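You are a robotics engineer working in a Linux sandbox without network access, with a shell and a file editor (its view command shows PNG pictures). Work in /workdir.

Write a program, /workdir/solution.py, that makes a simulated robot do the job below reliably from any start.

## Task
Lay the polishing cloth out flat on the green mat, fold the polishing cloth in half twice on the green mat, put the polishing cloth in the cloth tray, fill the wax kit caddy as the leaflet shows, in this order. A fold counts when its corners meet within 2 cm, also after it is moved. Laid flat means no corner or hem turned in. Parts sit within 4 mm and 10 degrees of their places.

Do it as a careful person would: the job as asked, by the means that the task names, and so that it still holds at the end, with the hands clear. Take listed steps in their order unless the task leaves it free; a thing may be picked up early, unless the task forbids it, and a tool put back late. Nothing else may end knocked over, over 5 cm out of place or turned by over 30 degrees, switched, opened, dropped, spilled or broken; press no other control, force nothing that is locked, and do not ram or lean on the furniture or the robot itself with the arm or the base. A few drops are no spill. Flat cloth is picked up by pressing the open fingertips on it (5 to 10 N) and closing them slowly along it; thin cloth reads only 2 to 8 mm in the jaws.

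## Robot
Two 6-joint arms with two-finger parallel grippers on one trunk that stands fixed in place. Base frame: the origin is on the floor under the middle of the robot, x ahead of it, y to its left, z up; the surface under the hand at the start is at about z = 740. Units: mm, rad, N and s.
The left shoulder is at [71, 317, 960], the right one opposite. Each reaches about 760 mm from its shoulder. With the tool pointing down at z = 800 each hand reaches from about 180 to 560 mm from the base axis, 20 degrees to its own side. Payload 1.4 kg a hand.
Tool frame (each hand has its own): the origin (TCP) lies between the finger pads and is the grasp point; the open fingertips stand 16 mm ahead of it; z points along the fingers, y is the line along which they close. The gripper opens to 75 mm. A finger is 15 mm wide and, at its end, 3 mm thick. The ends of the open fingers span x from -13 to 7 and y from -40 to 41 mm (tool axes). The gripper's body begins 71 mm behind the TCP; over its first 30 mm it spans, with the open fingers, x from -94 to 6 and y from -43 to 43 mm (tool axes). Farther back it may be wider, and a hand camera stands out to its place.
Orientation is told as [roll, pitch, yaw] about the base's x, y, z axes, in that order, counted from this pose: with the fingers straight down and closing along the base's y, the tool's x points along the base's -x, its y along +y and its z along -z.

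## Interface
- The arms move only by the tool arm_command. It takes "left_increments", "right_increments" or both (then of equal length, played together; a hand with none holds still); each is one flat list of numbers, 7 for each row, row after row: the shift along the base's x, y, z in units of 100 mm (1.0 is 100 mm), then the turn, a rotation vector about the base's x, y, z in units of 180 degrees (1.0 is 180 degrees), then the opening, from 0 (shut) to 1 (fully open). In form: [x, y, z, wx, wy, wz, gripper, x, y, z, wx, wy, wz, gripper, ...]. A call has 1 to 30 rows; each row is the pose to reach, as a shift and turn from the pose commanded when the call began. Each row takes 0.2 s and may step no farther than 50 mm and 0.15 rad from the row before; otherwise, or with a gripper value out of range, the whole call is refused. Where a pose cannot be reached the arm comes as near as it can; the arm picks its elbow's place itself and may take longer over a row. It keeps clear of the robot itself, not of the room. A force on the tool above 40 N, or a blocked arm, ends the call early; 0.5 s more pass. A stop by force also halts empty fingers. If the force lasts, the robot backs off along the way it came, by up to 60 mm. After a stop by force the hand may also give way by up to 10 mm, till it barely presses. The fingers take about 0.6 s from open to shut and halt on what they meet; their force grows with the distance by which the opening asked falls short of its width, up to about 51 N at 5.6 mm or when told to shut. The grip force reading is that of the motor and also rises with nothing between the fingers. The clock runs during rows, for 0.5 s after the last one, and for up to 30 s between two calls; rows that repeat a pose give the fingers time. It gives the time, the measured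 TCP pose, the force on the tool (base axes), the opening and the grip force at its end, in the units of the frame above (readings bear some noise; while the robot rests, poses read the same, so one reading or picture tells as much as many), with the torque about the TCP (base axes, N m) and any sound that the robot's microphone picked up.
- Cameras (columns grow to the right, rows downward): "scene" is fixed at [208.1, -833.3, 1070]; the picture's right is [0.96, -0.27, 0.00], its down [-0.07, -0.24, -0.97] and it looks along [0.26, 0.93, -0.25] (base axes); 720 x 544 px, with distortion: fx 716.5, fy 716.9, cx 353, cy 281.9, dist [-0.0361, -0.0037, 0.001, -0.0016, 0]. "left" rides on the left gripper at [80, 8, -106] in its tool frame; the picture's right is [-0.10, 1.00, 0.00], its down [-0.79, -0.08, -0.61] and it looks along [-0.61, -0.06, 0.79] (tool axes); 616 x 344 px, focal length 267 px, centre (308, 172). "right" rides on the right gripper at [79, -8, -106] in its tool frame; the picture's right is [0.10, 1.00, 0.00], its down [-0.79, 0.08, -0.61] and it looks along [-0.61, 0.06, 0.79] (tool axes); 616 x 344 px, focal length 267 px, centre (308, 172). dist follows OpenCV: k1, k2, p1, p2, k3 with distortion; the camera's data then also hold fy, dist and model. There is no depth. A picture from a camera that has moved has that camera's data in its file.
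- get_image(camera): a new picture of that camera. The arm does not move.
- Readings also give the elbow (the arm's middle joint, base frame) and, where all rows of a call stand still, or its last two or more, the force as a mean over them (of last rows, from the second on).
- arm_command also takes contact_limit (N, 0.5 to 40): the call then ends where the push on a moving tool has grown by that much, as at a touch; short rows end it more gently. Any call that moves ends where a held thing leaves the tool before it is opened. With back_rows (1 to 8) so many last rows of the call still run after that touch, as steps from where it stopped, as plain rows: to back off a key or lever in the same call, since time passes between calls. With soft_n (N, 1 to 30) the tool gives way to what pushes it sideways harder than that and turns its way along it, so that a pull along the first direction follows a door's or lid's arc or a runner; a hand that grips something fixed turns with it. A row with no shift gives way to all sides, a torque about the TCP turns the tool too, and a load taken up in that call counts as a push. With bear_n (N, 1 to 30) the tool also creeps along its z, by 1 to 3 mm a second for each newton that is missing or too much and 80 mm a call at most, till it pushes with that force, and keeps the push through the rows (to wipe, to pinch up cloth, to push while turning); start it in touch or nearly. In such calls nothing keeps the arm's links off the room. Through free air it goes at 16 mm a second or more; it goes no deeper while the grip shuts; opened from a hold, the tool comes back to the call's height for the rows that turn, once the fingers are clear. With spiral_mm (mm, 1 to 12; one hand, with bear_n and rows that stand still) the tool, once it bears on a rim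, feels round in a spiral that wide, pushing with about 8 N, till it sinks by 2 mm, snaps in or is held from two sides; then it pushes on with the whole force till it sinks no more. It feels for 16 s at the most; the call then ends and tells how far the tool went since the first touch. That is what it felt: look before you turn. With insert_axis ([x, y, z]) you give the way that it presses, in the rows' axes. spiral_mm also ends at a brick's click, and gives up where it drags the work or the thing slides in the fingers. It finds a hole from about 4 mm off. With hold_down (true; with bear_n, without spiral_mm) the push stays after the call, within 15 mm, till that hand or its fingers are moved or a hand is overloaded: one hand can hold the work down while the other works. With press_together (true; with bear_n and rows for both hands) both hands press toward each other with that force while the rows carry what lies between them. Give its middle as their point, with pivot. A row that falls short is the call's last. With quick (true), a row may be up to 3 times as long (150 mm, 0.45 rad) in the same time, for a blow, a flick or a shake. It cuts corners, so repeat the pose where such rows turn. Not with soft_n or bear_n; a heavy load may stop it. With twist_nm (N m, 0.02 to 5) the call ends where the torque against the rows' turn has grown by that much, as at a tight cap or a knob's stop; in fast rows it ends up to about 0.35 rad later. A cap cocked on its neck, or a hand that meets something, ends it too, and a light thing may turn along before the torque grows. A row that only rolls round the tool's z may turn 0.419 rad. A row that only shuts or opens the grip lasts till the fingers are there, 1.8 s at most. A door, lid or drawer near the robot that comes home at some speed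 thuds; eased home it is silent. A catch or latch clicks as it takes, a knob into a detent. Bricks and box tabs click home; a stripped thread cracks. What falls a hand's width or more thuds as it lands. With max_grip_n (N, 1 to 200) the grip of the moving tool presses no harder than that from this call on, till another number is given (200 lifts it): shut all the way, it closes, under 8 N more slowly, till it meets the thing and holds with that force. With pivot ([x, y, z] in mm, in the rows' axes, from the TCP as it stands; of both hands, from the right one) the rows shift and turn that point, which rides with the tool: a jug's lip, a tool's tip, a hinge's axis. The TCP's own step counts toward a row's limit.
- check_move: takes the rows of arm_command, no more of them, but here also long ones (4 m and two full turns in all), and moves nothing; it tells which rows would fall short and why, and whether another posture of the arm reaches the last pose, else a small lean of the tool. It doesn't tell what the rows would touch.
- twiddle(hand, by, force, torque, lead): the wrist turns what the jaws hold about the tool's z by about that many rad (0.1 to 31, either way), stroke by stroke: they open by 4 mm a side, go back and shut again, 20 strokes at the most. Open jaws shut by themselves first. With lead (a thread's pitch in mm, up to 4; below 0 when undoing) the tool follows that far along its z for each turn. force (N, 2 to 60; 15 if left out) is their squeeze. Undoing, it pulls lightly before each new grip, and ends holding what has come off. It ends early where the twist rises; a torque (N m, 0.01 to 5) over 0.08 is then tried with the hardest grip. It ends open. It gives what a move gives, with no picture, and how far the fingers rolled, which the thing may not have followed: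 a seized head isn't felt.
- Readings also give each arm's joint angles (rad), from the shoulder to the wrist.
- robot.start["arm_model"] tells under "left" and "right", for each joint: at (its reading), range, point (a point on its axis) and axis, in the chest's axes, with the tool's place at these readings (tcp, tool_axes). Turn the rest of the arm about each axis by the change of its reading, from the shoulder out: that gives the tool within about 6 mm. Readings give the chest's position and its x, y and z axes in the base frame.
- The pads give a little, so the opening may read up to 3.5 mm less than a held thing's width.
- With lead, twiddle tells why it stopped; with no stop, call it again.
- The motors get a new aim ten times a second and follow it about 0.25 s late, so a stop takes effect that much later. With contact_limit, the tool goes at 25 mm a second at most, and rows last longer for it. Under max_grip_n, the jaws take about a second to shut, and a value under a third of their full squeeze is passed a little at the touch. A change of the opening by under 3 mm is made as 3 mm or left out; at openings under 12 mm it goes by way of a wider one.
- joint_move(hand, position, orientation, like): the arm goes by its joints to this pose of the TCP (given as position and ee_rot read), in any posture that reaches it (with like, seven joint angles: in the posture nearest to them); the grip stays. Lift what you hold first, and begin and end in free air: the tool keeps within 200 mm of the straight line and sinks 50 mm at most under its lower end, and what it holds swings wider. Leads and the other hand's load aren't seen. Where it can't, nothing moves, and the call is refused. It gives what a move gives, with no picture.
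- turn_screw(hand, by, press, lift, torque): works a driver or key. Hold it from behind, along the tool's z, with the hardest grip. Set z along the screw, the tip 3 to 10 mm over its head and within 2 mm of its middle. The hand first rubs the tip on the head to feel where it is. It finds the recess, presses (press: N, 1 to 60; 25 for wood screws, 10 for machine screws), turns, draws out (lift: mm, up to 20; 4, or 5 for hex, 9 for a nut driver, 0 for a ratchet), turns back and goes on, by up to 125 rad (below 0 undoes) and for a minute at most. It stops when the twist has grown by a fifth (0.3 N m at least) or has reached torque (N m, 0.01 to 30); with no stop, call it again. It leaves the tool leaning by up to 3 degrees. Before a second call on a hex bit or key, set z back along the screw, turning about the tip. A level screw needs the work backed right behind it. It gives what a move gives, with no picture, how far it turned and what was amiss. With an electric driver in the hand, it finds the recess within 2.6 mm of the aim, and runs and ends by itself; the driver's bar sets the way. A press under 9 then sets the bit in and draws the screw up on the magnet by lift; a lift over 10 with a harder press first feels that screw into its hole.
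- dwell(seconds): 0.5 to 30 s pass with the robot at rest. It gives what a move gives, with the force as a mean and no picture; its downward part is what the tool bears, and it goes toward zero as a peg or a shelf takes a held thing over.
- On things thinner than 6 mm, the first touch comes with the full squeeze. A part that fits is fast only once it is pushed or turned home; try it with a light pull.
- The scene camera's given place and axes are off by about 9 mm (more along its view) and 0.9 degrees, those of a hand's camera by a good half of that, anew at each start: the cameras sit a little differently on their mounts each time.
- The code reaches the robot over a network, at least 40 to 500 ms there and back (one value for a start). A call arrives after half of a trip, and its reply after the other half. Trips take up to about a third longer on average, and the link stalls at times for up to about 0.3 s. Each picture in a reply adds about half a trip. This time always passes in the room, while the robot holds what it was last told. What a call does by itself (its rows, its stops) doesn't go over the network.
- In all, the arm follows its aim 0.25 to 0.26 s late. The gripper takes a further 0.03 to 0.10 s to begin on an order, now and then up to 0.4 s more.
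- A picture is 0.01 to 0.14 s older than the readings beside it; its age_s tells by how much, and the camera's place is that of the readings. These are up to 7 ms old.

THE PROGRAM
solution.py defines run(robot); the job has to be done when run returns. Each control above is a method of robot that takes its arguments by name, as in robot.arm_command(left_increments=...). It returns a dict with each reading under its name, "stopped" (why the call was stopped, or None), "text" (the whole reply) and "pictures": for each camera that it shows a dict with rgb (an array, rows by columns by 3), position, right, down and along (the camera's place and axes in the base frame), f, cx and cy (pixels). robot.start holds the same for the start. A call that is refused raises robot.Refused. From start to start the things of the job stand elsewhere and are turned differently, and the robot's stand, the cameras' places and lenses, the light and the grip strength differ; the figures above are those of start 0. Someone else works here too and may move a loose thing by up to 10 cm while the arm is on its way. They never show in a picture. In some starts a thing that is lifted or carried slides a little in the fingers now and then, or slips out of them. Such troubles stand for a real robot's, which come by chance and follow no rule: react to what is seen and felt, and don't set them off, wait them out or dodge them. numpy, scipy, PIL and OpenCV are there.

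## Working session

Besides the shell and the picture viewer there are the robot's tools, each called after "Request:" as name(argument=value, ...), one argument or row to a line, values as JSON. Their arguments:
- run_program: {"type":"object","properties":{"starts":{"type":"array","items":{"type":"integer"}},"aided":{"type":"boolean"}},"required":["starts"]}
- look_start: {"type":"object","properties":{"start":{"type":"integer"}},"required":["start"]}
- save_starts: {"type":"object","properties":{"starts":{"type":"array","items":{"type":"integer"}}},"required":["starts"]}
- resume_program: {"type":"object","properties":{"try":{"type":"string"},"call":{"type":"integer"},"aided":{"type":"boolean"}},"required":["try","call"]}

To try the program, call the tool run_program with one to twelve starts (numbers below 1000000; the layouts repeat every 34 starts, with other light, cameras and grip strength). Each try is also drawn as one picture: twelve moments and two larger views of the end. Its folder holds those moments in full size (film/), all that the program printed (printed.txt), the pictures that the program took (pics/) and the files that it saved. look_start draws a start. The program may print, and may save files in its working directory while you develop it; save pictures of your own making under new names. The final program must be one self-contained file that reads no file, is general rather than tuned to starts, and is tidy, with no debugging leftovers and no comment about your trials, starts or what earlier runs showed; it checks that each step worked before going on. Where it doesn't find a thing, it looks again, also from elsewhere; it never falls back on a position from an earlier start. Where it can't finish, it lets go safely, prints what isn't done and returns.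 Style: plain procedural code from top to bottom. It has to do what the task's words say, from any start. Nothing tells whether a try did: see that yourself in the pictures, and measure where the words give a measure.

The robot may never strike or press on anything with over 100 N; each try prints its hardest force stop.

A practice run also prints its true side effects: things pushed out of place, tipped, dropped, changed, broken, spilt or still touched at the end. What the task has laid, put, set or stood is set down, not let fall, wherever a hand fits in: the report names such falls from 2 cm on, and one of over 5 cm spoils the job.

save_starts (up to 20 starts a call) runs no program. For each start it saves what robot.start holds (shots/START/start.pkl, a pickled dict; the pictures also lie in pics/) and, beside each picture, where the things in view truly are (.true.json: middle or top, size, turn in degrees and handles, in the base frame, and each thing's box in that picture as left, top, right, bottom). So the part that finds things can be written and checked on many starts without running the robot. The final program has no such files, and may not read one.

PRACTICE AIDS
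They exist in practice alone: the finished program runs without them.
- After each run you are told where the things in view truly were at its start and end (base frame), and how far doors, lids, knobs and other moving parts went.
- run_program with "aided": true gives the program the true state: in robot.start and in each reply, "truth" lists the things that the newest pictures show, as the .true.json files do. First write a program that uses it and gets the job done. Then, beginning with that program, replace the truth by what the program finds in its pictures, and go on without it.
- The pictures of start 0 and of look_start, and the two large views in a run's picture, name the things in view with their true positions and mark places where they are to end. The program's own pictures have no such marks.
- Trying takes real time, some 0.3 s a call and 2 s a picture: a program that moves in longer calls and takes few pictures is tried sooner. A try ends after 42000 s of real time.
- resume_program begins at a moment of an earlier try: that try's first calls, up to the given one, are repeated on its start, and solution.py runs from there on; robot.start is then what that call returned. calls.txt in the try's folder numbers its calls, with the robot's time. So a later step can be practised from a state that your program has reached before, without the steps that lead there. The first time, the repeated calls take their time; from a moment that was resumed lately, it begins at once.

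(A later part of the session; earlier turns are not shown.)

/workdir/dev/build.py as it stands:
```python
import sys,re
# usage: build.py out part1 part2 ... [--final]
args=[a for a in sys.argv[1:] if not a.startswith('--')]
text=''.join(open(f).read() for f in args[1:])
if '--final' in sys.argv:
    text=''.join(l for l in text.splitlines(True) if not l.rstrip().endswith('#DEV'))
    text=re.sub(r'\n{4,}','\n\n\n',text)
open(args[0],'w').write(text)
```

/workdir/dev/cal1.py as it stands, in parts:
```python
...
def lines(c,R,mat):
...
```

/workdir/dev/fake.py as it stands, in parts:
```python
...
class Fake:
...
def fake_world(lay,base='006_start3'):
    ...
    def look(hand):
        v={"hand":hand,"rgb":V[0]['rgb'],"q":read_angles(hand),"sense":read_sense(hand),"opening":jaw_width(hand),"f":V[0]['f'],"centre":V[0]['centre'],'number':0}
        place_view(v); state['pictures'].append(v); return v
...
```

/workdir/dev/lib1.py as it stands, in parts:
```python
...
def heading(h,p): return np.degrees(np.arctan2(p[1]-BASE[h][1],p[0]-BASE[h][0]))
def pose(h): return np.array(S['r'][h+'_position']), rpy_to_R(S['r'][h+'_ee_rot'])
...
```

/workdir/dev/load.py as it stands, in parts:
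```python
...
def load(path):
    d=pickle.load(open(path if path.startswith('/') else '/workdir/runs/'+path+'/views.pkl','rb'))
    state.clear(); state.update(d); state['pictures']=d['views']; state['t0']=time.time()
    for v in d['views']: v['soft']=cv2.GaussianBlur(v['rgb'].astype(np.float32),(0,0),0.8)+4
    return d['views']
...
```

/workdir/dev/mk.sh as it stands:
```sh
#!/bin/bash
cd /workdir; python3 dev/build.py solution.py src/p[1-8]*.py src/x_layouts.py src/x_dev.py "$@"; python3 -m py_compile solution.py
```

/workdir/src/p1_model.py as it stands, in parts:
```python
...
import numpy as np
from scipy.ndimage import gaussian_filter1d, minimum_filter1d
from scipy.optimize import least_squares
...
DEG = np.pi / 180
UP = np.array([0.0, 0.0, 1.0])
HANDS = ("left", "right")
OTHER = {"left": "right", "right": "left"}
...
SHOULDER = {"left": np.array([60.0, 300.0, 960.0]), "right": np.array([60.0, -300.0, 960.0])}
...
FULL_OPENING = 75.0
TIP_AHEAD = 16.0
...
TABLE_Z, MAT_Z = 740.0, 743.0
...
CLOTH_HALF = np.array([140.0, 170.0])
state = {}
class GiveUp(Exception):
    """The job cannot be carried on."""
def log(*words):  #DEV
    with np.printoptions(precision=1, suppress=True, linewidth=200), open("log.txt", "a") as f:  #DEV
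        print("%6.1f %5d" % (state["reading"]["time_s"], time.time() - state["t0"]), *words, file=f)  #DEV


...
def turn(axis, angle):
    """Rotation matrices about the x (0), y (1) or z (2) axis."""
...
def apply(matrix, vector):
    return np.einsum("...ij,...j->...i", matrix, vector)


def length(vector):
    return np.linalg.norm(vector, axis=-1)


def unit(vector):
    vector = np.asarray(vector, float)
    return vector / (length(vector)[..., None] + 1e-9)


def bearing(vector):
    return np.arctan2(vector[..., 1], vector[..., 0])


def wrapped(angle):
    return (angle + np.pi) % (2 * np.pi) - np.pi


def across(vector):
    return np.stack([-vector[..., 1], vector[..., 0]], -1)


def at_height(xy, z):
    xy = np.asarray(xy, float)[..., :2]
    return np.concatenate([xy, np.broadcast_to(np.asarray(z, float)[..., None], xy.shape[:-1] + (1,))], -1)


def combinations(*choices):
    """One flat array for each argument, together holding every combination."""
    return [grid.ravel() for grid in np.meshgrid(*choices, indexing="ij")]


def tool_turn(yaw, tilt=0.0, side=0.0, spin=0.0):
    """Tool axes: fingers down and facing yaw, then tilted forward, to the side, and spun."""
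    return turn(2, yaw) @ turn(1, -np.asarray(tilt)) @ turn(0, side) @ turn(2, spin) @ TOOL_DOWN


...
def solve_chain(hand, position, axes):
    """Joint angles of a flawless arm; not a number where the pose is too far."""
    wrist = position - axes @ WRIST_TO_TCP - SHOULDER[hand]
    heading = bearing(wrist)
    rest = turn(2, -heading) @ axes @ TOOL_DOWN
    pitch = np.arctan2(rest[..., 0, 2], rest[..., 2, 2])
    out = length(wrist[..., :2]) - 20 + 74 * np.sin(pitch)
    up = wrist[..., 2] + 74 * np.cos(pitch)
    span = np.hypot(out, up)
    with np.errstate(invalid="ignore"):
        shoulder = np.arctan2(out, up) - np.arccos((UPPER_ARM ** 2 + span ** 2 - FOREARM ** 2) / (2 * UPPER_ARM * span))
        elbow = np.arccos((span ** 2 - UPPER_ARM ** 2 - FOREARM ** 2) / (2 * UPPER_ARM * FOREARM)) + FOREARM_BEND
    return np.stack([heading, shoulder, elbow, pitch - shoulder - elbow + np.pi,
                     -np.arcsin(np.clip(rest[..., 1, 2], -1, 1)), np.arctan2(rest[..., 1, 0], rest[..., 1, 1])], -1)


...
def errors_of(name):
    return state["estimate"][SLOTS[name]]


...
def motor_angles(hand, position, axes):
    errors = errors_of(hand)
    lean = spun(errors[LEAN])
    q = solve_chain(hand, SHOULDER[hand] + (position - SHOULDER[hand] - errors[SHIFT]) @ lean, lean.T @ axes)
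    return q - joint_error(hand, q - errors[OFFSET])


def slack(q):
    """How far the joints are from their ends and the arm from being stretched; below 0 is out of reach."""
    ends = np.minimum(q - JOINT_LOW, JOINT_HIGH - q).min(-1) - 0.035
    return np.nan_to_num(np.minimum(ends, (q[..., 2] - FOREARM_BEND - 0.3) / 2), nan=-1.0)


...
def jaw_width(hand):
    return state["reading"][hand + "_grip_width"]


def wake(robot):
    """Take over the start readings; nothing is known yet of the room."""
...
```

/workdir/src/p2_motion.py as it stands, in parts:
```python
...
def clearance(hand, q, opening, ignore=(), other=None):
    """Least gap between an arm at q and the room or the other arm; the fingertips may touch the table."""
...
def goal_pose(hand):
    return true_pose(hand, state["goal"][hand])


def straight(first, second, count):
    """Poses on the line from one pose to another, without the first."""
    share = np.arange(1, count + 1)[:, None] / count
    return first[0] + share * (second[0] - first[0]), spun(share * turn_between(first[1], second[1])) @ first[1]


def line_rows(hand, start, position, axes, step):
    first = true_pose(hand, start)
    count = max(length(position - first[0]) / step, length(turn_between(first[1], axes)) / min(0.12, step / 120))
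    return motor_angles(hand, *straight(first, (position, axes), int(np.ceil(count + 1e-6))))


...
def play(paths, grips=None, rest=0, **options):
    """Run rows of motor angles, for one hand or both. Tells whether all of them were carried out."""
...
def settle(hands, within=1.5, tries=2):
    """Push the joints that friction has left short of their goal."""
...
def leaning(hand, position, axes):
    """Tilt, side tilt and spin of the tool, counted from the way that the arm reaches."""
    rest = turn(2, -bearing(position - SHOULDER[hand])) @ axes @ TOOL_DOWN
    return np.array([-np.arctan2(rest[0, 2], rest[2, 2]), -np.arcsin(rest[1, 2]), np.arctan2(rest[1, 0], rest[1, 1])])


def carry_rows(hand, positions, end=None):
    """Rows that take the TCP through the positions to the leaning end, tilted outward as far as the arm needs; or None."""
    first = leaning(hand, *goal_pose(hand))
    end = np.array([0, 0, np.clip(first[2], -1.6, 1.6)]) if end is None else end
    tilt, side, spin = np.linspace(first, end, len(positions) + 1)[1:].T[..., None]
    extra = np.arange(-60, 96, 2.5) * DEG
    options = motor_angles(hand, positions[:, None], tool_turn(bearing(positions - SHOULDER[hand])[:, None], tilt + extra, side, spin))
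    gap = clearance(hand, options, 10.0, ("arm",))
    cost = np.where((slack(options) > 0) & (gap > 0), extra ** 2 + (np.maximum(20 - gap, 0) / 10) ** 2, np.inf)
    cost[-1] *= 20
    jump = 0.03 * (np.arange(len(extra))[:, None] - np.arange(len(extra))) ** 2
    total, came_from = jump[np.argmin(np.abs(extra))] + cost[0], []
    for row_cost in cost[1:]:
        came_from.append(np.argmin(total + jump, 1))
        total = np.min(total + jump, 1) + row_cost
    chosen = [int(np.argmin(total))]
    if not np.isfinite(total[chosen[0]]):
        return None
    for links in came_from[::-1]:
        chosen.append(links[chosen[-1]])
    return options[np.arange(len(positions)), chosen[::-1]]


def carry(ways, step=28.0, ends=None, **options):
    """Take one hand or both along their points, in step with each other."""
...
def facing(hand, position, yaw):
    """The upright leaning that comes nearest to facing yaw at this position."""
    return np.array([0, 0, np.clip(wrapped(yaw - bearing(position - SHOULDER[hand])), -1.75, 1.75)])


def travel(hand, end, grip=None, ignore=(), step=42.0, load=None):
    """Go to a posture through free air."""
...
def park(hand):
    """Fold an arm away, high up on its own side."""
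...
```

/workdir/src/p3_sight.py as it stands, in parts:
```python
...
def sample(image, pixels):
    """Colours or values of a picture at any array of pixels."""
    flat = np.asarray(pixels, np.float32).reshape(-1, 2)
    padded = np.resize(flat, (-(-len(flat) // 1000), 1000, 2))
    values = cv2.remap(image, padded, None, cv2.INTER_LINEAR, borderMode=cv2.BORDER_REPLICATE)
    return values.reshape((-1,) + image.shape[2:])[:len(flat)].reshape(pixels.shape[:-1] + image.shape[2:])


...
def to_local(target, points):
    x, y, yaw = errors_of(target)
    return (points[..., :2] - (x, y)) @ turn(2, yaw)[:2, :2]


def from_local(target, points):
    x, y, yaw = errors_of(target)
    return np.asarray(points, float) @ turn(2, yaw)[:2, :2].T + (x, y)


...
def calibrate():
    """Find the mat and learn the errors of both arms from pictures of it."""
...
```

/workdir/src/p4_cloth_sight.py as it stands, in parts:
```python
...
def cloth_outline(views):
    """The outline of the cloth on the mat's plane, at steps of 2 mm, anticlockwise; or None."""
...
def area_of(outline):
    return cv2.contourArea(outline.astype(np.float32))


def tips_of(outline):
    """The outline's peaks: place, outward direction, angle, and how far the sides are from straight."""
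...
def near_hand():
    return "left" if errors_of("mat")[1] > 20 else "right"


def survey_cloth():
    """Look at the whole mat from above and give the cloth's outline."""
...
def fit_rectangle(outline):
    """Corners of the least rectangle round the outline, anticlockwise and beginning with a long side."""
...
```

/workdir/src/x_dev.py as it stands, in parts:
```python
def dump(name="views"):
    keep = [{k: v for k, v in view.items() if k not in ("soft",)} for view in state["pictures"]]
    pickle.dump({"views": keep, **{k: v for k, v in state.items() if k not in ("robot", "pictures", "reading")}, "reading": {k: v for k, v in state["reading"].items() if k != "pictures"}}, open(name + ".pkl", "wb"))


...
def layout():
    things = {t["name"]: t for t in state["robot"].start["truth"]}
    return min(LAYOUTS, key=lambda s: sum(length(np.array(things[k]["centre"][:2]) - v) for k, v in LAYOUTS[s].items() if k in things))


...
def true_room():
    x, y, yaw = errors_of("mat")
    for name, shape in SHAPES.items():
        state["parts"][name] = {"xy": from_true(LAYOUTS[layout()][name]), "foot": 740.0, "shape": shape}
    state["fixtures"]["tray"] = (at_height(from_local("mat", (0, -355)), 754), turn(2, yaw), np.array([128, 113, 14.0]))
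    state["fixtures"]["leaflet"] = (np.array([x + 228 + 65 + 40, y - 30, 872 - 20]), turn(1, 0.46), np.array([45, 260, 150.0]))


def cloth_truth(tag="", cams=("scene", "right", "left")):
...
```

View /workdir/view/m.png

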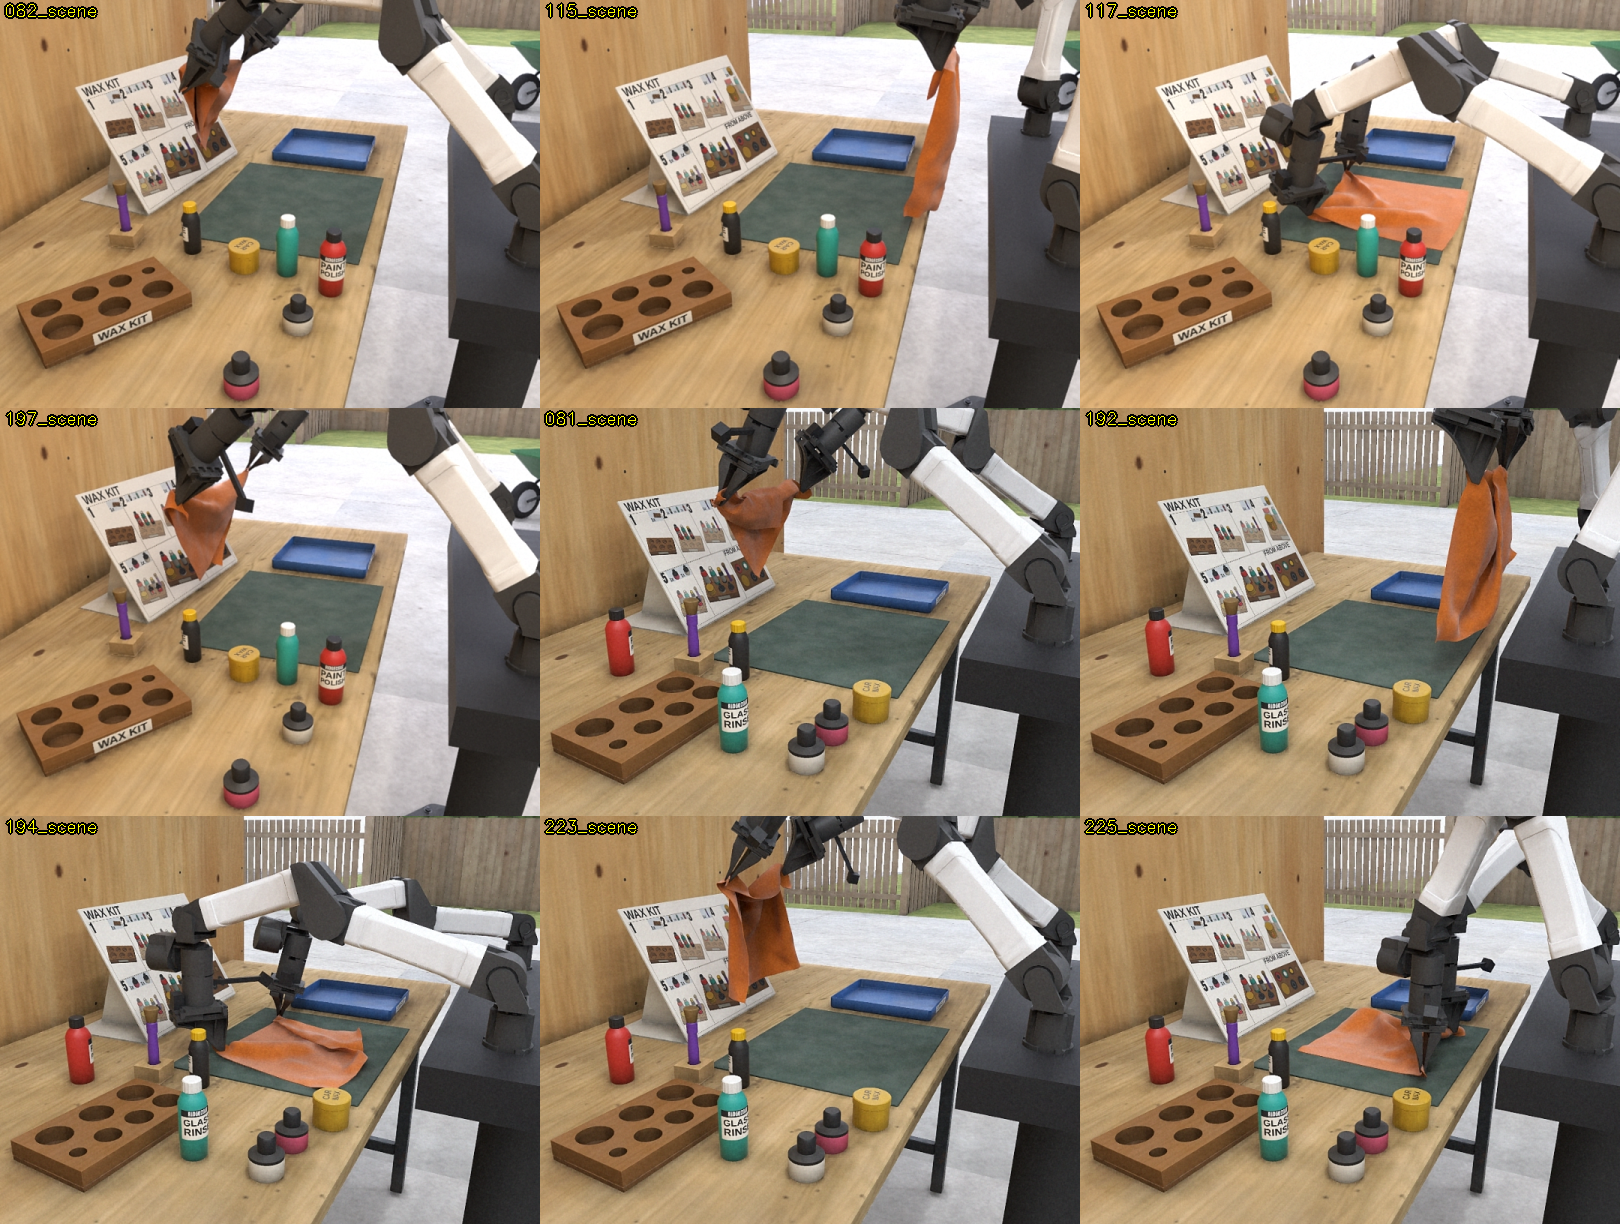

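```bash
cd /workdir && cp src/p5_cloth.py dev/old_p5_run008.py && cat > src/p5_cloth.py <<'E'
# ---------------------------------------------------------------- handling the cloth

def beside(outline, point, ways):
    """How far a fingertip has to stand from a point on the cloth, along each way, to be off the cloth."""
    mask = cv2.fillPoly(np.zeros((200, 200), np.uint8), [np.round(outline - point + 100).astype(np.int32)], 1)
    spots = 100 + np.arange(80)[:, None, None] * ways[:, None, None] + np.array([-5, 0, 5])[:, None] * across(ways)[:, None, None]
    blocked = maximum_filter1d(sample(mask, spots).max(-1), 13, origin=-6)
    return np.where(blocked.all(1), 80, np.argmin(blocked, 1))


def plan_pinch(hand, outline, point, closing, leeway=90, other=None, later=None, bite=None):
    """The best way to pinch the cloth at a point near its border, the jaws closing about along a bearing; or None.

    Flat cloth buckles only if a finger meets its hem from the mat. So either both fingers stand beside
    the cloth, or one pins it while the other sweeps the hem up against it.
    later tells where the hand is to go with the cloth and by how much it is to turn it.
    """
    bite = state.get("bite", 30.0) if bite is None else bite
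    change, flip, tilt = combinations(np.arange(-leeway, leeway + 1, 7.5) * DEG, [0, np.pi], np.arange(-40, 43, 4) * DEG)
    way, yaw = heading(closing + change + flip), closing + change + flip - np.pi / 2
    ahead, behind = beside(outline, point, way), beside(outline, point, -way)
    sweep = np.where(ahead + behind < FULL_OPENING - 18, 0, np.where(ahead < behind, 1, -1))
    hem = np.minimum(np.minimum(ahead, behind), 45)
    opening = np.where(sweep == 0, np.minimum(ahead + behind + 28, FULL_OPENING), bite + 13)
    shut = np.where(sweep == 0, (ahead - behind) / 2, sweep * (hem - bite))
    axes = tool_turn(yaw, tilt, -sweep * 4 * DEG)
    touch = apply(axes, np.c_[5.5 * np.clip(tilt * 20, -1, 1), 0 * tilt, 0 * tilt + TIP_AHEAD])
    starts, ends = (at_height(point + along[:, None] * way, MAT_Z + 3) - touch for along in (shut + sweep * opening / 2, shut))
    q = np.array([motor_angles(hand, place + rise * UP, axes) for place, rise in ((starts, 0), (starts, 50), (starts, -13), (ends, -13), (ends, 40))])
    cost = 0.7 * np.abs(tilt) + np.abs(change) + 0.15 * np.abs(q[0, :, 5]) + np.maximum(hem - 30, 0) / 15
    if later is not None:
        cost += 0.5 * np.maximum(np.abs(wrapped(yaw + later[1] - bearing(later[0] - SHOULDER[hand]))) - 1.75, 0)
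    usable = np.nonzero(slack(q).min(0) > 0.01)[0]
    if not len(usable):
        return None
    gap = clearance(hand, q[:2, usable], 60.0, ("arm",) if other is None else (), other).min(0)
    cost = np.where(gap < 8, np.inf, cost[usable] + np.maximum(25 - gap, 0) / 25)
    if not np.isfinite(cost.min()):
        return None
    best = usable[np.argmin(cost)]
    hems = [ahead[best], -behind[best]] if sweep[best] == 0 else [sweep[best] * hem[best]]
    return {"cost": cost.min(), "start": starts[best], "end": ends[best], "axes": axes[best], "opening": float(opening[best]), "sweep": sweep[best],
            "yaw": yaw[best], "q": q[0, best], "gathered": point + np.array([shut[best], *hems])[:, None] * way[best]}


def pinch(plans):
    """Press the open fingertips down and close them along the cloth. Tells whether every hand holds cloth."""
    for hand in sorted(plans, key=lambda name: name != near_hand()):
        plan = state["holding"][hand] = plans[hand]
        travel(hand, motor_angles(hand, plan["start"] + 50 * UP, plan["axes"]), plan["opening"])
    play({hand: line_rows(hand, state["goal"][hand], plan["start"] + 10 * UP, plan["axes"], 16) for hand, plan in plans.items()})
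    settle(plans, 2.0, 1)
    play({hand: line_rows(hand, state["goal"][hand], plan["start"] - 11 * UP, plan["axes"], 8) for hand, plan in plans.items()})
    for hand in plans:  #DEV
        look(hand)["tag"] = "pinch"  #DEV
    for _ in range(3):
        count = int(max(jaw_width(hand) for hand in plans) / 5) + 1
        if play({hand: motor_angles(hand, *straight(goal_pose(hand), (plan["end"] - 10 * UP, plan["axes"]), count)) for hand, plan in plans.items()},
                {hand: np.linspace(jaw_width(hand), 0, count + 1)[1:] for hand in plans}, rest=1):
            break
    for hand in plans:  #DEV
        look(hand)["tag"] = "shut"  #DEV
    carry({hand: [plan["end"] + 25 * UP] for hand, plan in plans.items()}, 14, {hand: leaning(hand, plan["end"], plan["axes"]) for hand, plan in plans.items()})
    for hand in plans:  #DEV
        look(hand)["tag"] = "lifted"  #DEV
    log("PINCHED", [jaw_width(hand) for hand in plans], [(int(plan["sweep"]), int(plan["opening"]), int(leaning(hand, plan["end"], plan["axes"])[0] / DEG)) for hand, plan in plans.items()])  #DEV
    return holds()


def holds():
    return all(jaw_width(hand) > 0.6 for hand in state["holding"])


def let_go(opening=36.0):
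    """Open the hands that hold the cloth, each with its pinning finger in place, and draw them up."""
    poses = {hand: goal_pose(hand) for hand in state["holding"]}
    ends = {hand: at_height(position + state["holding"][hand]["sweep"] * axes[:, 1] * (opening / 2 - 4), position[2]) for hand, (position, axes) in poses.items()}
    leanings = {hand: leaning(hand, *pose) for hand, pose in poses.items()}
    paths = {hand: carry_rows(hand, np.linspace(pose[0], ends[hand] + 3 * UP, 4)[1:], leanings[hand]) for hand, pose in poses.items()}
    play({hand: rows for hand, rows in paths.items() if rows is not None}, {hand: opening * np.array([0.4, 0.7, 1]) for hand in poses})
    for hand in poses:  #DEV
        look(hand)["tag"] = "opened"  #DEV
    carry({hand: [ends[hand] + 80 * UP] for hand in poses}, 22, leanings)
    state["holding"].clear()


def on_mat(x, y, height):
    """The place of a TCP whose fingertips are at this height over the mat."""
    return at_height(from_local("mat", (x, y)), MAT_Z + TIP_AHEAD + height)


def draw_out(outline, tip, inset):
    """Lift the cloth by one tip and drag it across the mat, so that a true corner trails behind."""
    middle = errors_of("mat")[:2]
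    x = np.clip(380 - middle[0], -60, 20)
    for hand in sorted(HANDS, key=lambda name: (name == "left") == (middle[1] < 75)):
        slant = 50 if hand == "left" else -50
        start, end = on_mat(x - slant, max(-370, -260 - middle[1]) if hand == "left" else -370, 430), on_mat(x + slant, 190, 12)
        turning = np.pi / 2 - bearing(tip["out"])
        plan = plan_pinch(hand, outline, tip["xy"] - inset * tip["out"], bearing(tip["out"]) + np.pi / 2, later=(end, turning))
        if plan:
            break
    else:
        raise GiveUp("the cloth lies out of reach")
    park(OTHER[hand])
    held = pinch({hand: plan})
    if held:
        carry({hand: [at_height(goal_pose(hand)[0], MAT_Z + 250), start + 25 * UP, start, at_height(start * 0.35 + end * 0.65, MAT_Z + 175), end]},
              30, {hand: facing(hand, end, plan["yaw"] + turning)})
        held = holds()
    let_go()
    return held


def plan_pair(outline, first, second, width, diagonal=False):
    """Pinches for both hands at two corners that are width apart when the cloth is taut; or None."""
    best = None
    for tips in (dict(zip(HANDS, (first, second))), dict(zip(HANDS, (second, first)))):
        line = unit(tips["left"]["xy"] - tips["right"]["xy"])
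        turning = wrapped(np.pi / 2 + errors_of("mat")[2] - bearing(line))
        plans = {}
        for hand, sign in zip(HANDS, (1, -1)):
            tip = tips[hand]
            inset = 21 + 5 * state["misses"] + 8 * (tip["angle"] < 60 * DEG)
            plan = plan_pinch(hand, outline, tip["xy"] - inset * tip["out"], bearing(tip["out"] if diagonal else line) + np.pi / 2,
                              other=plans["left"]["q"] if plans else None, later=(on_mat(0, sign * 150, 0), turning))
            if plan is None:
                break
            lost = ((tip["xy"] - plan["gathered"]) @ line * sign).max()
            plan["place"] = np.array([(tip["xy"] - plan["gathered"][0]) @ across(line), sign * (width / 2 - lost + state["stretch"] / 2)])
            plan["final yaw"] = plan["yaw"] + turning
            plans[hand] = plan
        else:
            cost = plans["left"]["cost"] + plans["right"]["cost"] + 3 * (line[1] < 0)
            if best is None or cost < best["cost"]:
                best = {"cost": cost, "plans": plans, "width": width, "way": np.sign((outline.mean(0) - first["xy"]) @ across(line))}
    return best


def lift_and_lay(pair, depth, start_x, end_x):
    """Lift the cloth taut between both hands till it hangs free, then lay it down along x, the held line last."""
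    plans = pair["plans"]
    start_x = max(start_x, 185 - errors_of("mat")[0])
    hang = depth - max(abs(plan["place"][0]) for plan in plans.values())

    def points(share, height):
        return {hand: on_mat(*(plan["place"] + (end_x, -6)) * (share, 1) + ((1 - share) * start_x, 0), height) for hand, plan in plans.items()}

    held = pinch(plans)
    if held:
        tops = points(0, hang + 45)
        carry({hand: [at_height(goal_pose(hand)[0] * 0.7 + tops[hand] * 0.3, MAT_Z + 0.7 * hang), tops[hand]] for hand in HANDS}, 32)
        cloth_truth("hanging")  #DEV
        stops = [points(*stop) for stop in ((0.05, hang + 15), (0.3, 0.8 * hang), (0.62, 0.45 * hang), (0.88, 35), (1, state["release"]))]
        carry({hand: [stop[hand] for stop in stops] for hand in HANDS}, 24, {hand: facing(hand, stops[-1][hand], plans[hand]["final yaw"]) for hand in HANDS})
        cloth_truth("held")  #DEV
        for hand in plans:  #DEV
            look(hand)["tag"] = "held"  #DEV
        held = holds()
    let_go()
    return held


def lies_flat(outline):
    corners = fit_rectangle(outline)
    sides = length(corners[1:3] - corners[:2])
    missing = length(outline - corners[:, None]).min(1)
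    log("rectangle", to_local("mat", corners).round().tolist(), "sides", sides, "missing", missing, "area %.3f" % (area_of(outline) / (4 * CLOTH_HALF.prod())))  #DEV
    return np.all(np.abs(sides - 2 * CLOTH_HALF[::-1]) < 20) and missing.max() < 25 and area_of(outline) > 0.93 * 4 * CLOTH_HALF.prod()


def flaw(tip):
    """How unlike a true corner of the cloth a tip looks."""
    return max(0, tip["angle"] - 95 * DEG) / (12 * DEG) + max(0, 85 * DEG - tip["angle"]) / (40 * DEG) + min(tip["crooked"], 5) / 4


def edge_doubt(first, second, width):
    """How unlike the ends of a hem of this length two tips look."""
    line = second["xy"] - first["xy"]
    doubt = max(0, length(line) - width - 10) / 8 + max(0, width - length(line) - 5) / 20
    for tip, way in ((first, line), (second, -line)):
        astray = abs(abs(wrapped(bearing(way) - bearing(-tip["out"]))) - tip["angle"] / 2)
        doubt += flaw(tip) + max(0, astray - 8 * DEG) / (14 * DEG if tip["angle"] > 75 * DEG else 30 * DEG)
    return doubt


def spread_cloth():
    """Work the cloth open until it lies flat on the mat. Gives its outline.

    Dragged by any point, the cloth trails a corner; dragged by that, the opposite one. Laid by these two it
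    shows the other corners, so that it can be taken by the ends of one hem.
    """
    last, state["misses"] = None, 0
    for _ in range(state["rounds"]):
        outline = survey_cloth()
        cloth_truth("survey", ("left", "right", "scene"))  #DEV
        if lies_flat(outline):
            return outline
        tips = tips_of(outline)
        share = area_of(outline) / (4 * CLOTH_HALF.prod())
        log("tips", [(*to_local("mat", tip["xy"]).round().astype(int).tolist(), int(tip["angle"] / DEG), round(float(tip["crooked"]), 1)) for tip in tips])  #DEV
        limit = 6.0 if last == "diagonal" or share > 0.62 else 2.0
        edges = [(edge_doubt(a, b, width), a, b, width) for a, b in itertools.combinations(tips, 2) for width in 2 * CLOTH_HALF]
        edges = sorted([edge for edge in edges if edge[0] < limit], key=lambda edge: edge[0])[:5]
        options = [(doubt, plan_pair(outline, a, b, width)) for doubt, a, b, width in edges]
        options = [(doubt + 1.2 * pair["cost"] + 2.5 * (pair["width"] < 2 * CLOTH_HALF[1]), pair) for doubt, pair in options if pair]
        ends = max(itertools.combinations(tips, 2), key=lambda ends: length(ends[0]["xy"] - ends[1]["xy"]))
        span = length(ends[0]["xy"] - ends[1]["xy"])
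        diagonal = last in ("corner", "diagonal") and span > 385 and plan_pair(outline, *ends, min(span + 35, 2 * length(CLOTH_HALF)), True)
        if options:
            step, pair = "edge", min(options, key=lambda option: option[0])[1]
            half = CLOTH_HALF.sum() - pair["width"] / 2
            shift = np.clip(410 - errors_of("mat")[0], half - 168, 168 - half)
            log("ACT edge", pair["width"], pair["way"], [to_local("mat", plan["gathered"][0]) for plan in pair["plans"].values()], [plan["place"] for plan in pair["plans"].values()], [round(float(option[0]), 1) for option in options])  #DEV
            done = lift_and_lay(pair, 2 * half, pair["way"] * -(half + 65) + shift, pair["way"] * half + shift)
        elif diagonal:
            log("ACT diagonal", span, [plan["place"] for plan in diagonal["plans"].values()])  #DEV
            step, done = "diagonal", lift_and_lay(diagonal, 216, 190 + np.clip(410 - errors_of("mat")[0], -40, 0), -130)
        else:
            if last in ("any", "corner"):
                held = max(tips, key=lambda tip: to_local("mat", tip["xy"])[1])
                tip = max(tips, key=lambda tip: length(tip["xy"] - held["xy"]) - 10 * flaw(tip))
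            else:
                tip = max(tips, key=lambda tip: length(tip["xy"] - outline.mean(0)) - 40 * flaw(tip))
            step = "corner" if last in ("any", "corner") or (last and flaw(tip) < 0.5) else "any"
            log("ACT", step, to_local("mat", tip["xy"]))  #DEV
            done = draw_out(outline, tip, (21 if step == "corner" else 30) + 5 * state["misses"])
        last, state["misses"] = (step, 0) if done else (last, (state["misses"] + 1) % 3)
    raise GiveUp("the cloth would not lie flat")


E
python3 - <<'E'
p='/workdir/src/p1_model.py'; s=open(p).read()
s=s.replace("from scipy.ndimage import gaussian_filter1d, minimum_filter1d","from scipy.ndimage import gaussian_filter1d, maximum_filter1d, minimum_filter1d")
s=s.replace('''def wrapped(angle):''','''def heading(angle):
    return np.stack([np.cos(angle), np.sin(angle)], -1)


def wrapped(angle):''')
s=s.replace('''    heading = bearing(wrist)
    rest = turn(2, -heading)''','''    swing = bearing(wrist)
    rest = turn(2, -swing)''').replace("return np.stack([heading, shoulder,","return np.stack([swing, shoulder,")
open(p,'w').write(s)
E
cat > dev/e7.py <<'E'
def run(robot):
    wake(robot)
    try:
        calibrate()
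        true_room()
        state["floor"] = 870
        k = [0, 1, 2, 3, 4, 5, 6, 7, 9, 12, 22, 27].index(layout())
        state.update(rounds=7, stretch=(4, 16)[k % 2], release=(6, 14, 24)[k % 3], bite=(30., 24.)[k // 2 % 2])
        log("layout", layout(), "PARAMS", state["stretch"], state["release"], state["bite"])
        try:
            outline = spread_cloth()
            log("FLAT")
        except GiveUp as e:
            log("GIVEUP", e)
            lies_flat(survey_cloth())
            cloth_truth("survey", ("left", "right", "scene"))
    except GiveUp as e:
        log("GIVEUP", e)
    finally:
        dump()
E
dev/mk.sh dev/e7.py
cat > dev/t4.py <<'E'
# replay recorded surveys through the decision step with the fake robot
from fake import *
import fake
run=sys.argv[1]
for s in sys.argv[2].split(','):
    V=load(f'{run}_start{s}'); m=errors_of('mat').copy()
    outs=[to_local('mat',cloth_outline([V[i-1] for i in nums])) for nums in state['surveys']]
    fake_world(int(s)%34); state.update(rounds=len(outs),stretch=10,release=12)
    it=iter(outs); lines=[]
    real=fake.survey_cloth
    def survey():
        real(); return from_local('mat',next(it))
    S.survey_cloth=survey; S.log=lambda *w: lines.append(w); S.cloth_truth=lambda *a:None
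    t=time.time()
    try: spread_cloth()
    except GiveUp as e: lines.append(('ACT',e))
    print('==',s,errors_of('mat')[:2],'%.0f s, cpu %.0f'%(state['robot'].t,time.time()-t))
    for w in lines:
        if str(w[0]).startswith(('ACT','NO WAY')): print('  ',*w)
        if w[0]=='PINCHED': print('        ',w[2])
E
cd dev && python3 t4.py 008 0,1,2,4,22,27
```

```text
== 0 [440. 100.] 283 s, cpu 12
   ACT any [-120.6 -124.7]
         [(-1, 43, 3)]
   ACT corner [  -7.2 -149.7]
         [(0, 67, 3)]
   ACT diagonal 449.3247269432825 [array([-13.1, 197.6]), array([  -6.7, -204.3])]
         [(0, 64, 0), (0, 75, 1)]
   ACT edge 280.0 1.0 [array([36.2, -5.4]), array([-100.6, -203.8])] [array([-25.5, 129.8]), array([ -12. , -117.3])] [6.6, 8.6, 6.7]
         [(-1, 43, -3), (0, 59, 3)]
   ACT any [-138.6  204.7]
         [(0, 64, 0)]
   ACT edge 280.0 1.0 [array([  98.8, -115.8]), array([-132.2, -159.1])] [array([-27.4, 128.1]), array([ -26.6, -131. ])] [7.1]
         [(-1, 43, 28), (-1, 43, 29)]
   ACT any [ 127.5 -147.6]
         [(-1, 43, 28)]
   ACT the cloth would not lie flat
== 1 [ 490. -200.] 265 s, cpu 12
   ACT any [-175.2   -3.2]
         [(1, 43, 0)]
   ACT corner [ -67.4 -164.6]
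         [(1, 43, -3)]
   ACT diagonal 432.7775918419301 [array([ -4.5, 194.3]), array([   6.4, -205.1])]
         [(0, 58, 0), (1, 43, -3)]
   ACT diagonal 428.9835750061593 [array([ -2.5, 195.5]), array([  12. , -191.5])]
         [(0, 48, 0), (0, 65, 0)]
   ACT edge 340.0 1.0 [array([-134.6,  164.2]), array([ 56.1, -43.1])] [array([ -5.7, 146.2]), array([ -26. , -159.4])] [3.5]
         [(0, 66, 0), (1, 43, 4)]
   ACT corner [-123.5 -218.6]
         [(0, 73, 0)]
   ACT edge 340.0 1.0 [array([-68.9,  87.2]), array([ 126.7, -141.1])] [array([-22.8, 158.4]), array([   2.3, -154.1])] [5.5]
         [(1, 43, 19), (0, 68, 15)]
   ACT the cloth would not lie flat
== 2 [340. 150.] 214 s, cpu 13
   ACT any [128.7  17.6]
         [(-1, 43, 0)]
   ACT corner [-32.6 -87.6]
         [(0, 75, 0)]
   ACT corner [  41.5 -158.3]
         [(-1, 43, 3)]
   ACT diagonal 404.59588027516287 [array([-13.2, 196.2]), array([  -4.6, -199.9])]
         [(0, 64, 9), (0, 73, 0)]
   ACT edge 340.0 1.0 [array([-125.6,  146. ]), array([ 45.6, -72.3])] [array([-18.6, 157.5]), array([ -25.1, -157.1])] [8.6, 6.1]
         [(1, 43, -3), (-1, 43, 3)]
   ACT edge 280.0 -1.0 [array([-113.8, -100.2]), array([ 130.3, -116.4])] [array([ 28.5, 132. ]), array([  19.1, -119.5])] [6.3, 7.2, 6.8, 6.4, 6.4]
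         [(-1, 43, -15), (-1, 43, 16)]
   NO WAY right [[573.0, 24.0, 1116.0], [554.0, 25.0, 1086.0], [457.0, 25.0, 1008.0], [334.0, 25.0, 899.0], [233.0, 25.0, 794.0], [187.0, 25.0, 771.0]] [60.  0. -3.]
   ACT the right hand cannot carry the cloth that way
== 4 [ 390. -100.] 274 s, cpu 15
   ACT any [-27.1  41.1]
         [(-1, 43, -3)]
   ACT corner [  66.3 -108.4]
         [(0, 75, 0)]
   ACT diagonal 439.7371841848738 [array([ -5.4, 200.5]), array([ -11.8, -199.2])]
         [(0, 62, -6), (0, 75, -1)]
   ACT edge 340.0 1.0 [array([-114. ,  181.5]), array([-36.7, -99.4])] [array([ -7.4, 146.6]), array([ -25.2, -158.6])] [3.1, 5.7, 5.2, 9.6]
         [(0, 51, 0), (-1, 43, -3)]
   ACT edge 280.0 -1.0 [array([-76.5, 110.8]), array([ -57.2, -129.1])] [array([ 24.1, 127.8]), array([  17.4, -125.4])] [4.9, 6.5, 8.5, 5.3, 6.6]
         [(-1, 43, 2), (-1, 43, 3)]
   ACT corner [  -3.1 -200.8]
         [(1, 43, -3)]
   ACT diagonal 418.37432509629764 [array([  0.2, 196.1]), array([  12.9, -198.2])]
         [(0, 62, 0), (0, 61, 2)]
   ACT the cloth would not lie flat
== 22 [440. 250.] 258 s, cpu 12
   ACT any [89.9 11.5]
         [(1, 43, -1)]
   ACT corner [-153.4 -120. ]
         [(0, 57, 0)]
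   ACT corner [-116.8 -204.3]
         [(0, 63, 0)]
   ACT edge 340.0 1.0 [array([92.5, 57.1]), array([ -84. , -199.5])] [array([-25.8, 159.2]), array([ -12.1, -155.6])] [2.5]
         [(-1, 43, 1), (0, 64, 3)]
   ACT any [-139.3  167.8]
         [(1, 43, -3)]
   ACT corner [ 135.5 -176. ]
         [(0, 69, 17)]
   ACT diagonal 445.2796725538391 [array([  5.4, 200.3]), array([  -4.2, -201.5])]
         [(0, 64, 1), (-1, 43, -1)]
   ACT the cloth would not lie flat
== 27 [490.   0.] 288 s, cpu 19
   ACT any [-164.8   -1.4]
         [(1, 43, -1)]
   ACT corner [  22.3 -151.1]
         [(1, 43, -3)]
   ACT diagonal 404.56737755062795 [array([ -5.7, 199.7]), array([   5.2, -200.2])]
         [(0, 64, 0), (0, 62, 0)]
   ACT edge 340.0 -1.0 [array([-154.5,  144. ]), array([-170.4, -116.5])] [array([ 23.9, 159.3]), array([  26.1, -159.5])] [10.0, 5.3, 8.4, 4.6, 9.9]
         [(-1, 43, 3), (1, 43, 3)]
   ACT edge 340.0 -1.0 [array([-175.3, -108.5]), array([ 115.8, -129.1])] [array([ 26. , 160.3]), array([  27.2, -159.1])] [4.8, 7.4, 10.0, 4.1, 4.6]
         [(-1, 43, 3), (-1, 43, 35)]
   ACT edge 340.0 -1.0 [array([-154.8,  139.3]), array([-163.9, -120.2])] [array([ 25.4, 159.8]), array([  27.2, -160.5])] [4.7, 11.0, 7.3, 4.5, 9.1]
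         [(-1, 43, 3), (1, 43, 3)]
   ACT any [-116.  212.]
         [(0, 62, 22)]
   ACT the cloth would not lie flat
```

```bash
cd /workdir && python3 - <<'E'
p='/workdir/src/p2_motion.py'; s=open(p).read()
s=s.replace('''    cost[-1] *= 20
''','''    cost[-1] *= 20
    if not np.isfinite(cost.min(1)).all():  #DEV
        log("NO WAY rows", hand, positions[~np.isfinite(cost.min(1))].round().tolist(), "slack", slack(options).max(1)[~np.isfinite(cost.min(1))].round(2).tolist(), "spin", spin[~np.isfinite(cost.min(1))].ravel() / DEG)  #DEV
''')
open(p,'w').write(s)
p='/workdir/src/p5_cloth.py'; s=open(p).read()
old=s[s.index("        edges = [(edge_doubt(a, b, width), a, b, width)"):s.index("        ends = max(itertools.combinations(tips, 2)")]
new='''        edges = []
        for a, b in itertools.combinations(tips, 2):
            lengthwise = last == "edge" and abs(np.sin(bearing(a["xy"] - b["xy"]) - errors_of("mat")[2])) > 0.9
            edges.append(min([(edge_doubt(a, b, hem), a, b, hem) for hem in ([width] if lengthwise else 2 * CLOTH_HALF)], key=lambda edge: edge[0]))
        edges = sorted([edge for edge in edges if edge[0] < limit], key=lambda edge: edge[0])[:5]
        options = [(doubt, plan_pair(outline, a, b, hem)) for doubt, a, b, hem in edges]
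        options = [(doubt + 1.2 * pair["cost"] + 2.0 * (pair["width"] < 2 * CLOTH_HALF[1]), pair) for doubt, pair in options if pair]
'''
s=s.replace(old,new)
s=s.replace('''            half = CLOTH_HALF.sum() - pair["width"] / 2
            shift = np.clip(410 - errors_of("mat")[0], half - 168, 168 - half)
''','''            width = pair["width"]
            half = CLOTH_HALF.sum() - width / 2
            shift = np.clip(410 - errors_of("mat")[0], half - 171, 171 - half)
''')
s=s.replace('last, state["misses"] = None, 0','last, width, state["misses"] = None, None, 0')
s=s.replace("def draw_out(outline, tip, inset):","def draw_out(outline, tip, inset, bite):").replace("later=(end, turning))","later=(end, turning), bite=bite)")
s=s.replace('''draw_out(outline, tip, (21 if step == "corner" else 30) + 5 * state["misses"])''','''draw_out(outline, tip, (21 if step == "corner" else 26) + 5 * state["misses"], 32 if step == "corner" else 48)''')
open(p,'w').write(s)
E
dev/mk.sh dev/e7.py; cd dev && python3 t4.py 008 2,6,27,3 | grep -v "^     "
```

```text
== 2 [340. 150.] 215 s, cpu 11
   ACT any [128.7  17.6]
   ACT corner [-32.6 -87.6]
   ACT corner [  41.5 -158.3]
   ACT diagonal 404.59588027516287 [array([-13.2, 196.2]), array([  -4.6, -199.9])]
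   ACT edge 340.0 1.0 [array([-125.6,  146. ]), array([ 45.6, -72.3])] [array([-18.6, 157.5]), array([ -25.1, -157.1])] [8.1, 6.1]
   ACT edge 280.0 -1.0 [array([-113.8, -100.2]), array([ 130.3, -116.4])] [array([ 28.5, 132. ]), array([  19.1, -119.5])] [5.8, 6.4, 10.3]
   NO WAY rows right [[190.0, 25.0, 771.0]] slack [0.31] spin [-100.3]
   NO WAY right [[576.0, 24.0, 1116.0], [557.0, 25.0, 1086.0], [460.0, 25.0, 1008.0], [337.0, 25.0, 899.0], [236.0, 25.0, 794.0], [190.0, 25.0, 771.0]] [60.  0. -3.]
   ACT the right hand cannot carry the cloth that way
== 6 [340.   0.] 276 s, cpu 12
   ACT any [109.6  55.6]
   ACT corner [-11.4 -79.5]
   ACT diagonal 434.462605934399 [array([  1. , 203.8]), array([  -2.6, -202. ])]
   ACT edge 340.0 -1.0 [array([-29.6, 205.2]), array([ -40.3, -112.9])] [array([ 22.2, 157.2]), array([  28.6, -165.3])] [4.3]
   ACT edge 340.0 -1.0 [array([-96.7, 132.4]), array([-101.8, -152.2])] [array([ 29.2, 164.5]), array([  29.8, -162.4])] [5.4]
   ACT corner [133.1  88.6]
   ACT corner [ -44.7 -141.7]
   ACT the cloth would not lie flat
== 27 [490.   0.] 289 s, cpu 13
   ACT any [-164.8   -1.4]
   ACT corner [  22.3 -151.1]
   ACT diagonal 404.56737755062795 [array([ -5.7, 199.7]), array([   5.2, -200.2])]
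   ACT edge 280.0 -1.0 [array([-154.5,  144. ]), array([-170.4, -116.5])] [array([ 23.9, 129.3]), array([  26.1, -129.5])] [9.5, 4.8, 7.9, 5.9]
   ACT edge 340.0 -1.0 [array([-175.3, -108.5]), array([ 115.8, -129.1])] [array([ 26. , 160.3]), array([  27.2, -159.1])] [4.3, 6.9, 9.5, 4.1]
   ACT edge 340.0 -1.0 [array([-154.8,  139.3]), array([-163.9, -120.2])] [array([ 25.4, 159.8]), array([  27.2, -160.5])] [10.5, 6.8, 4.5, 7.4]
   ACT any [-116.  212.]
   ACT the cloth would not lie flat
== 3 [440. 150.] 259 s, cpu 13
   ACT any [-109.1  -84.2]
   ACT corner [ -79.4 -185.3]
   ACT diagonal 387.99133955346724 [array([ 16.6, 182.4]), array([  14.5, -182.9])]
   ACT edge 340.0 1.0 [array([80. , 54.5]), array([-111.8, -166.9])] [array([-21. , 157.7]), array([  -5.4, -146.2])] [4.1, 8.0]
   ACT any [-121.2  173. ]
   ACT edge 340.0 -1.0 [array([-103.7,  176.1]), array([ -64.4, -105.1])] [array([ 17.8, 155.9]), array([  19.9, -157.7])] [5.4, 7.8]
   ACT edge 280.0 -1.0 [array([119. ,  81.4]), array([-112. ,  117.2])] [array([ 26.9, 130.2]), array([   8. , -106.3])] [10.3]
   ACT the cloth would not lie flat
```

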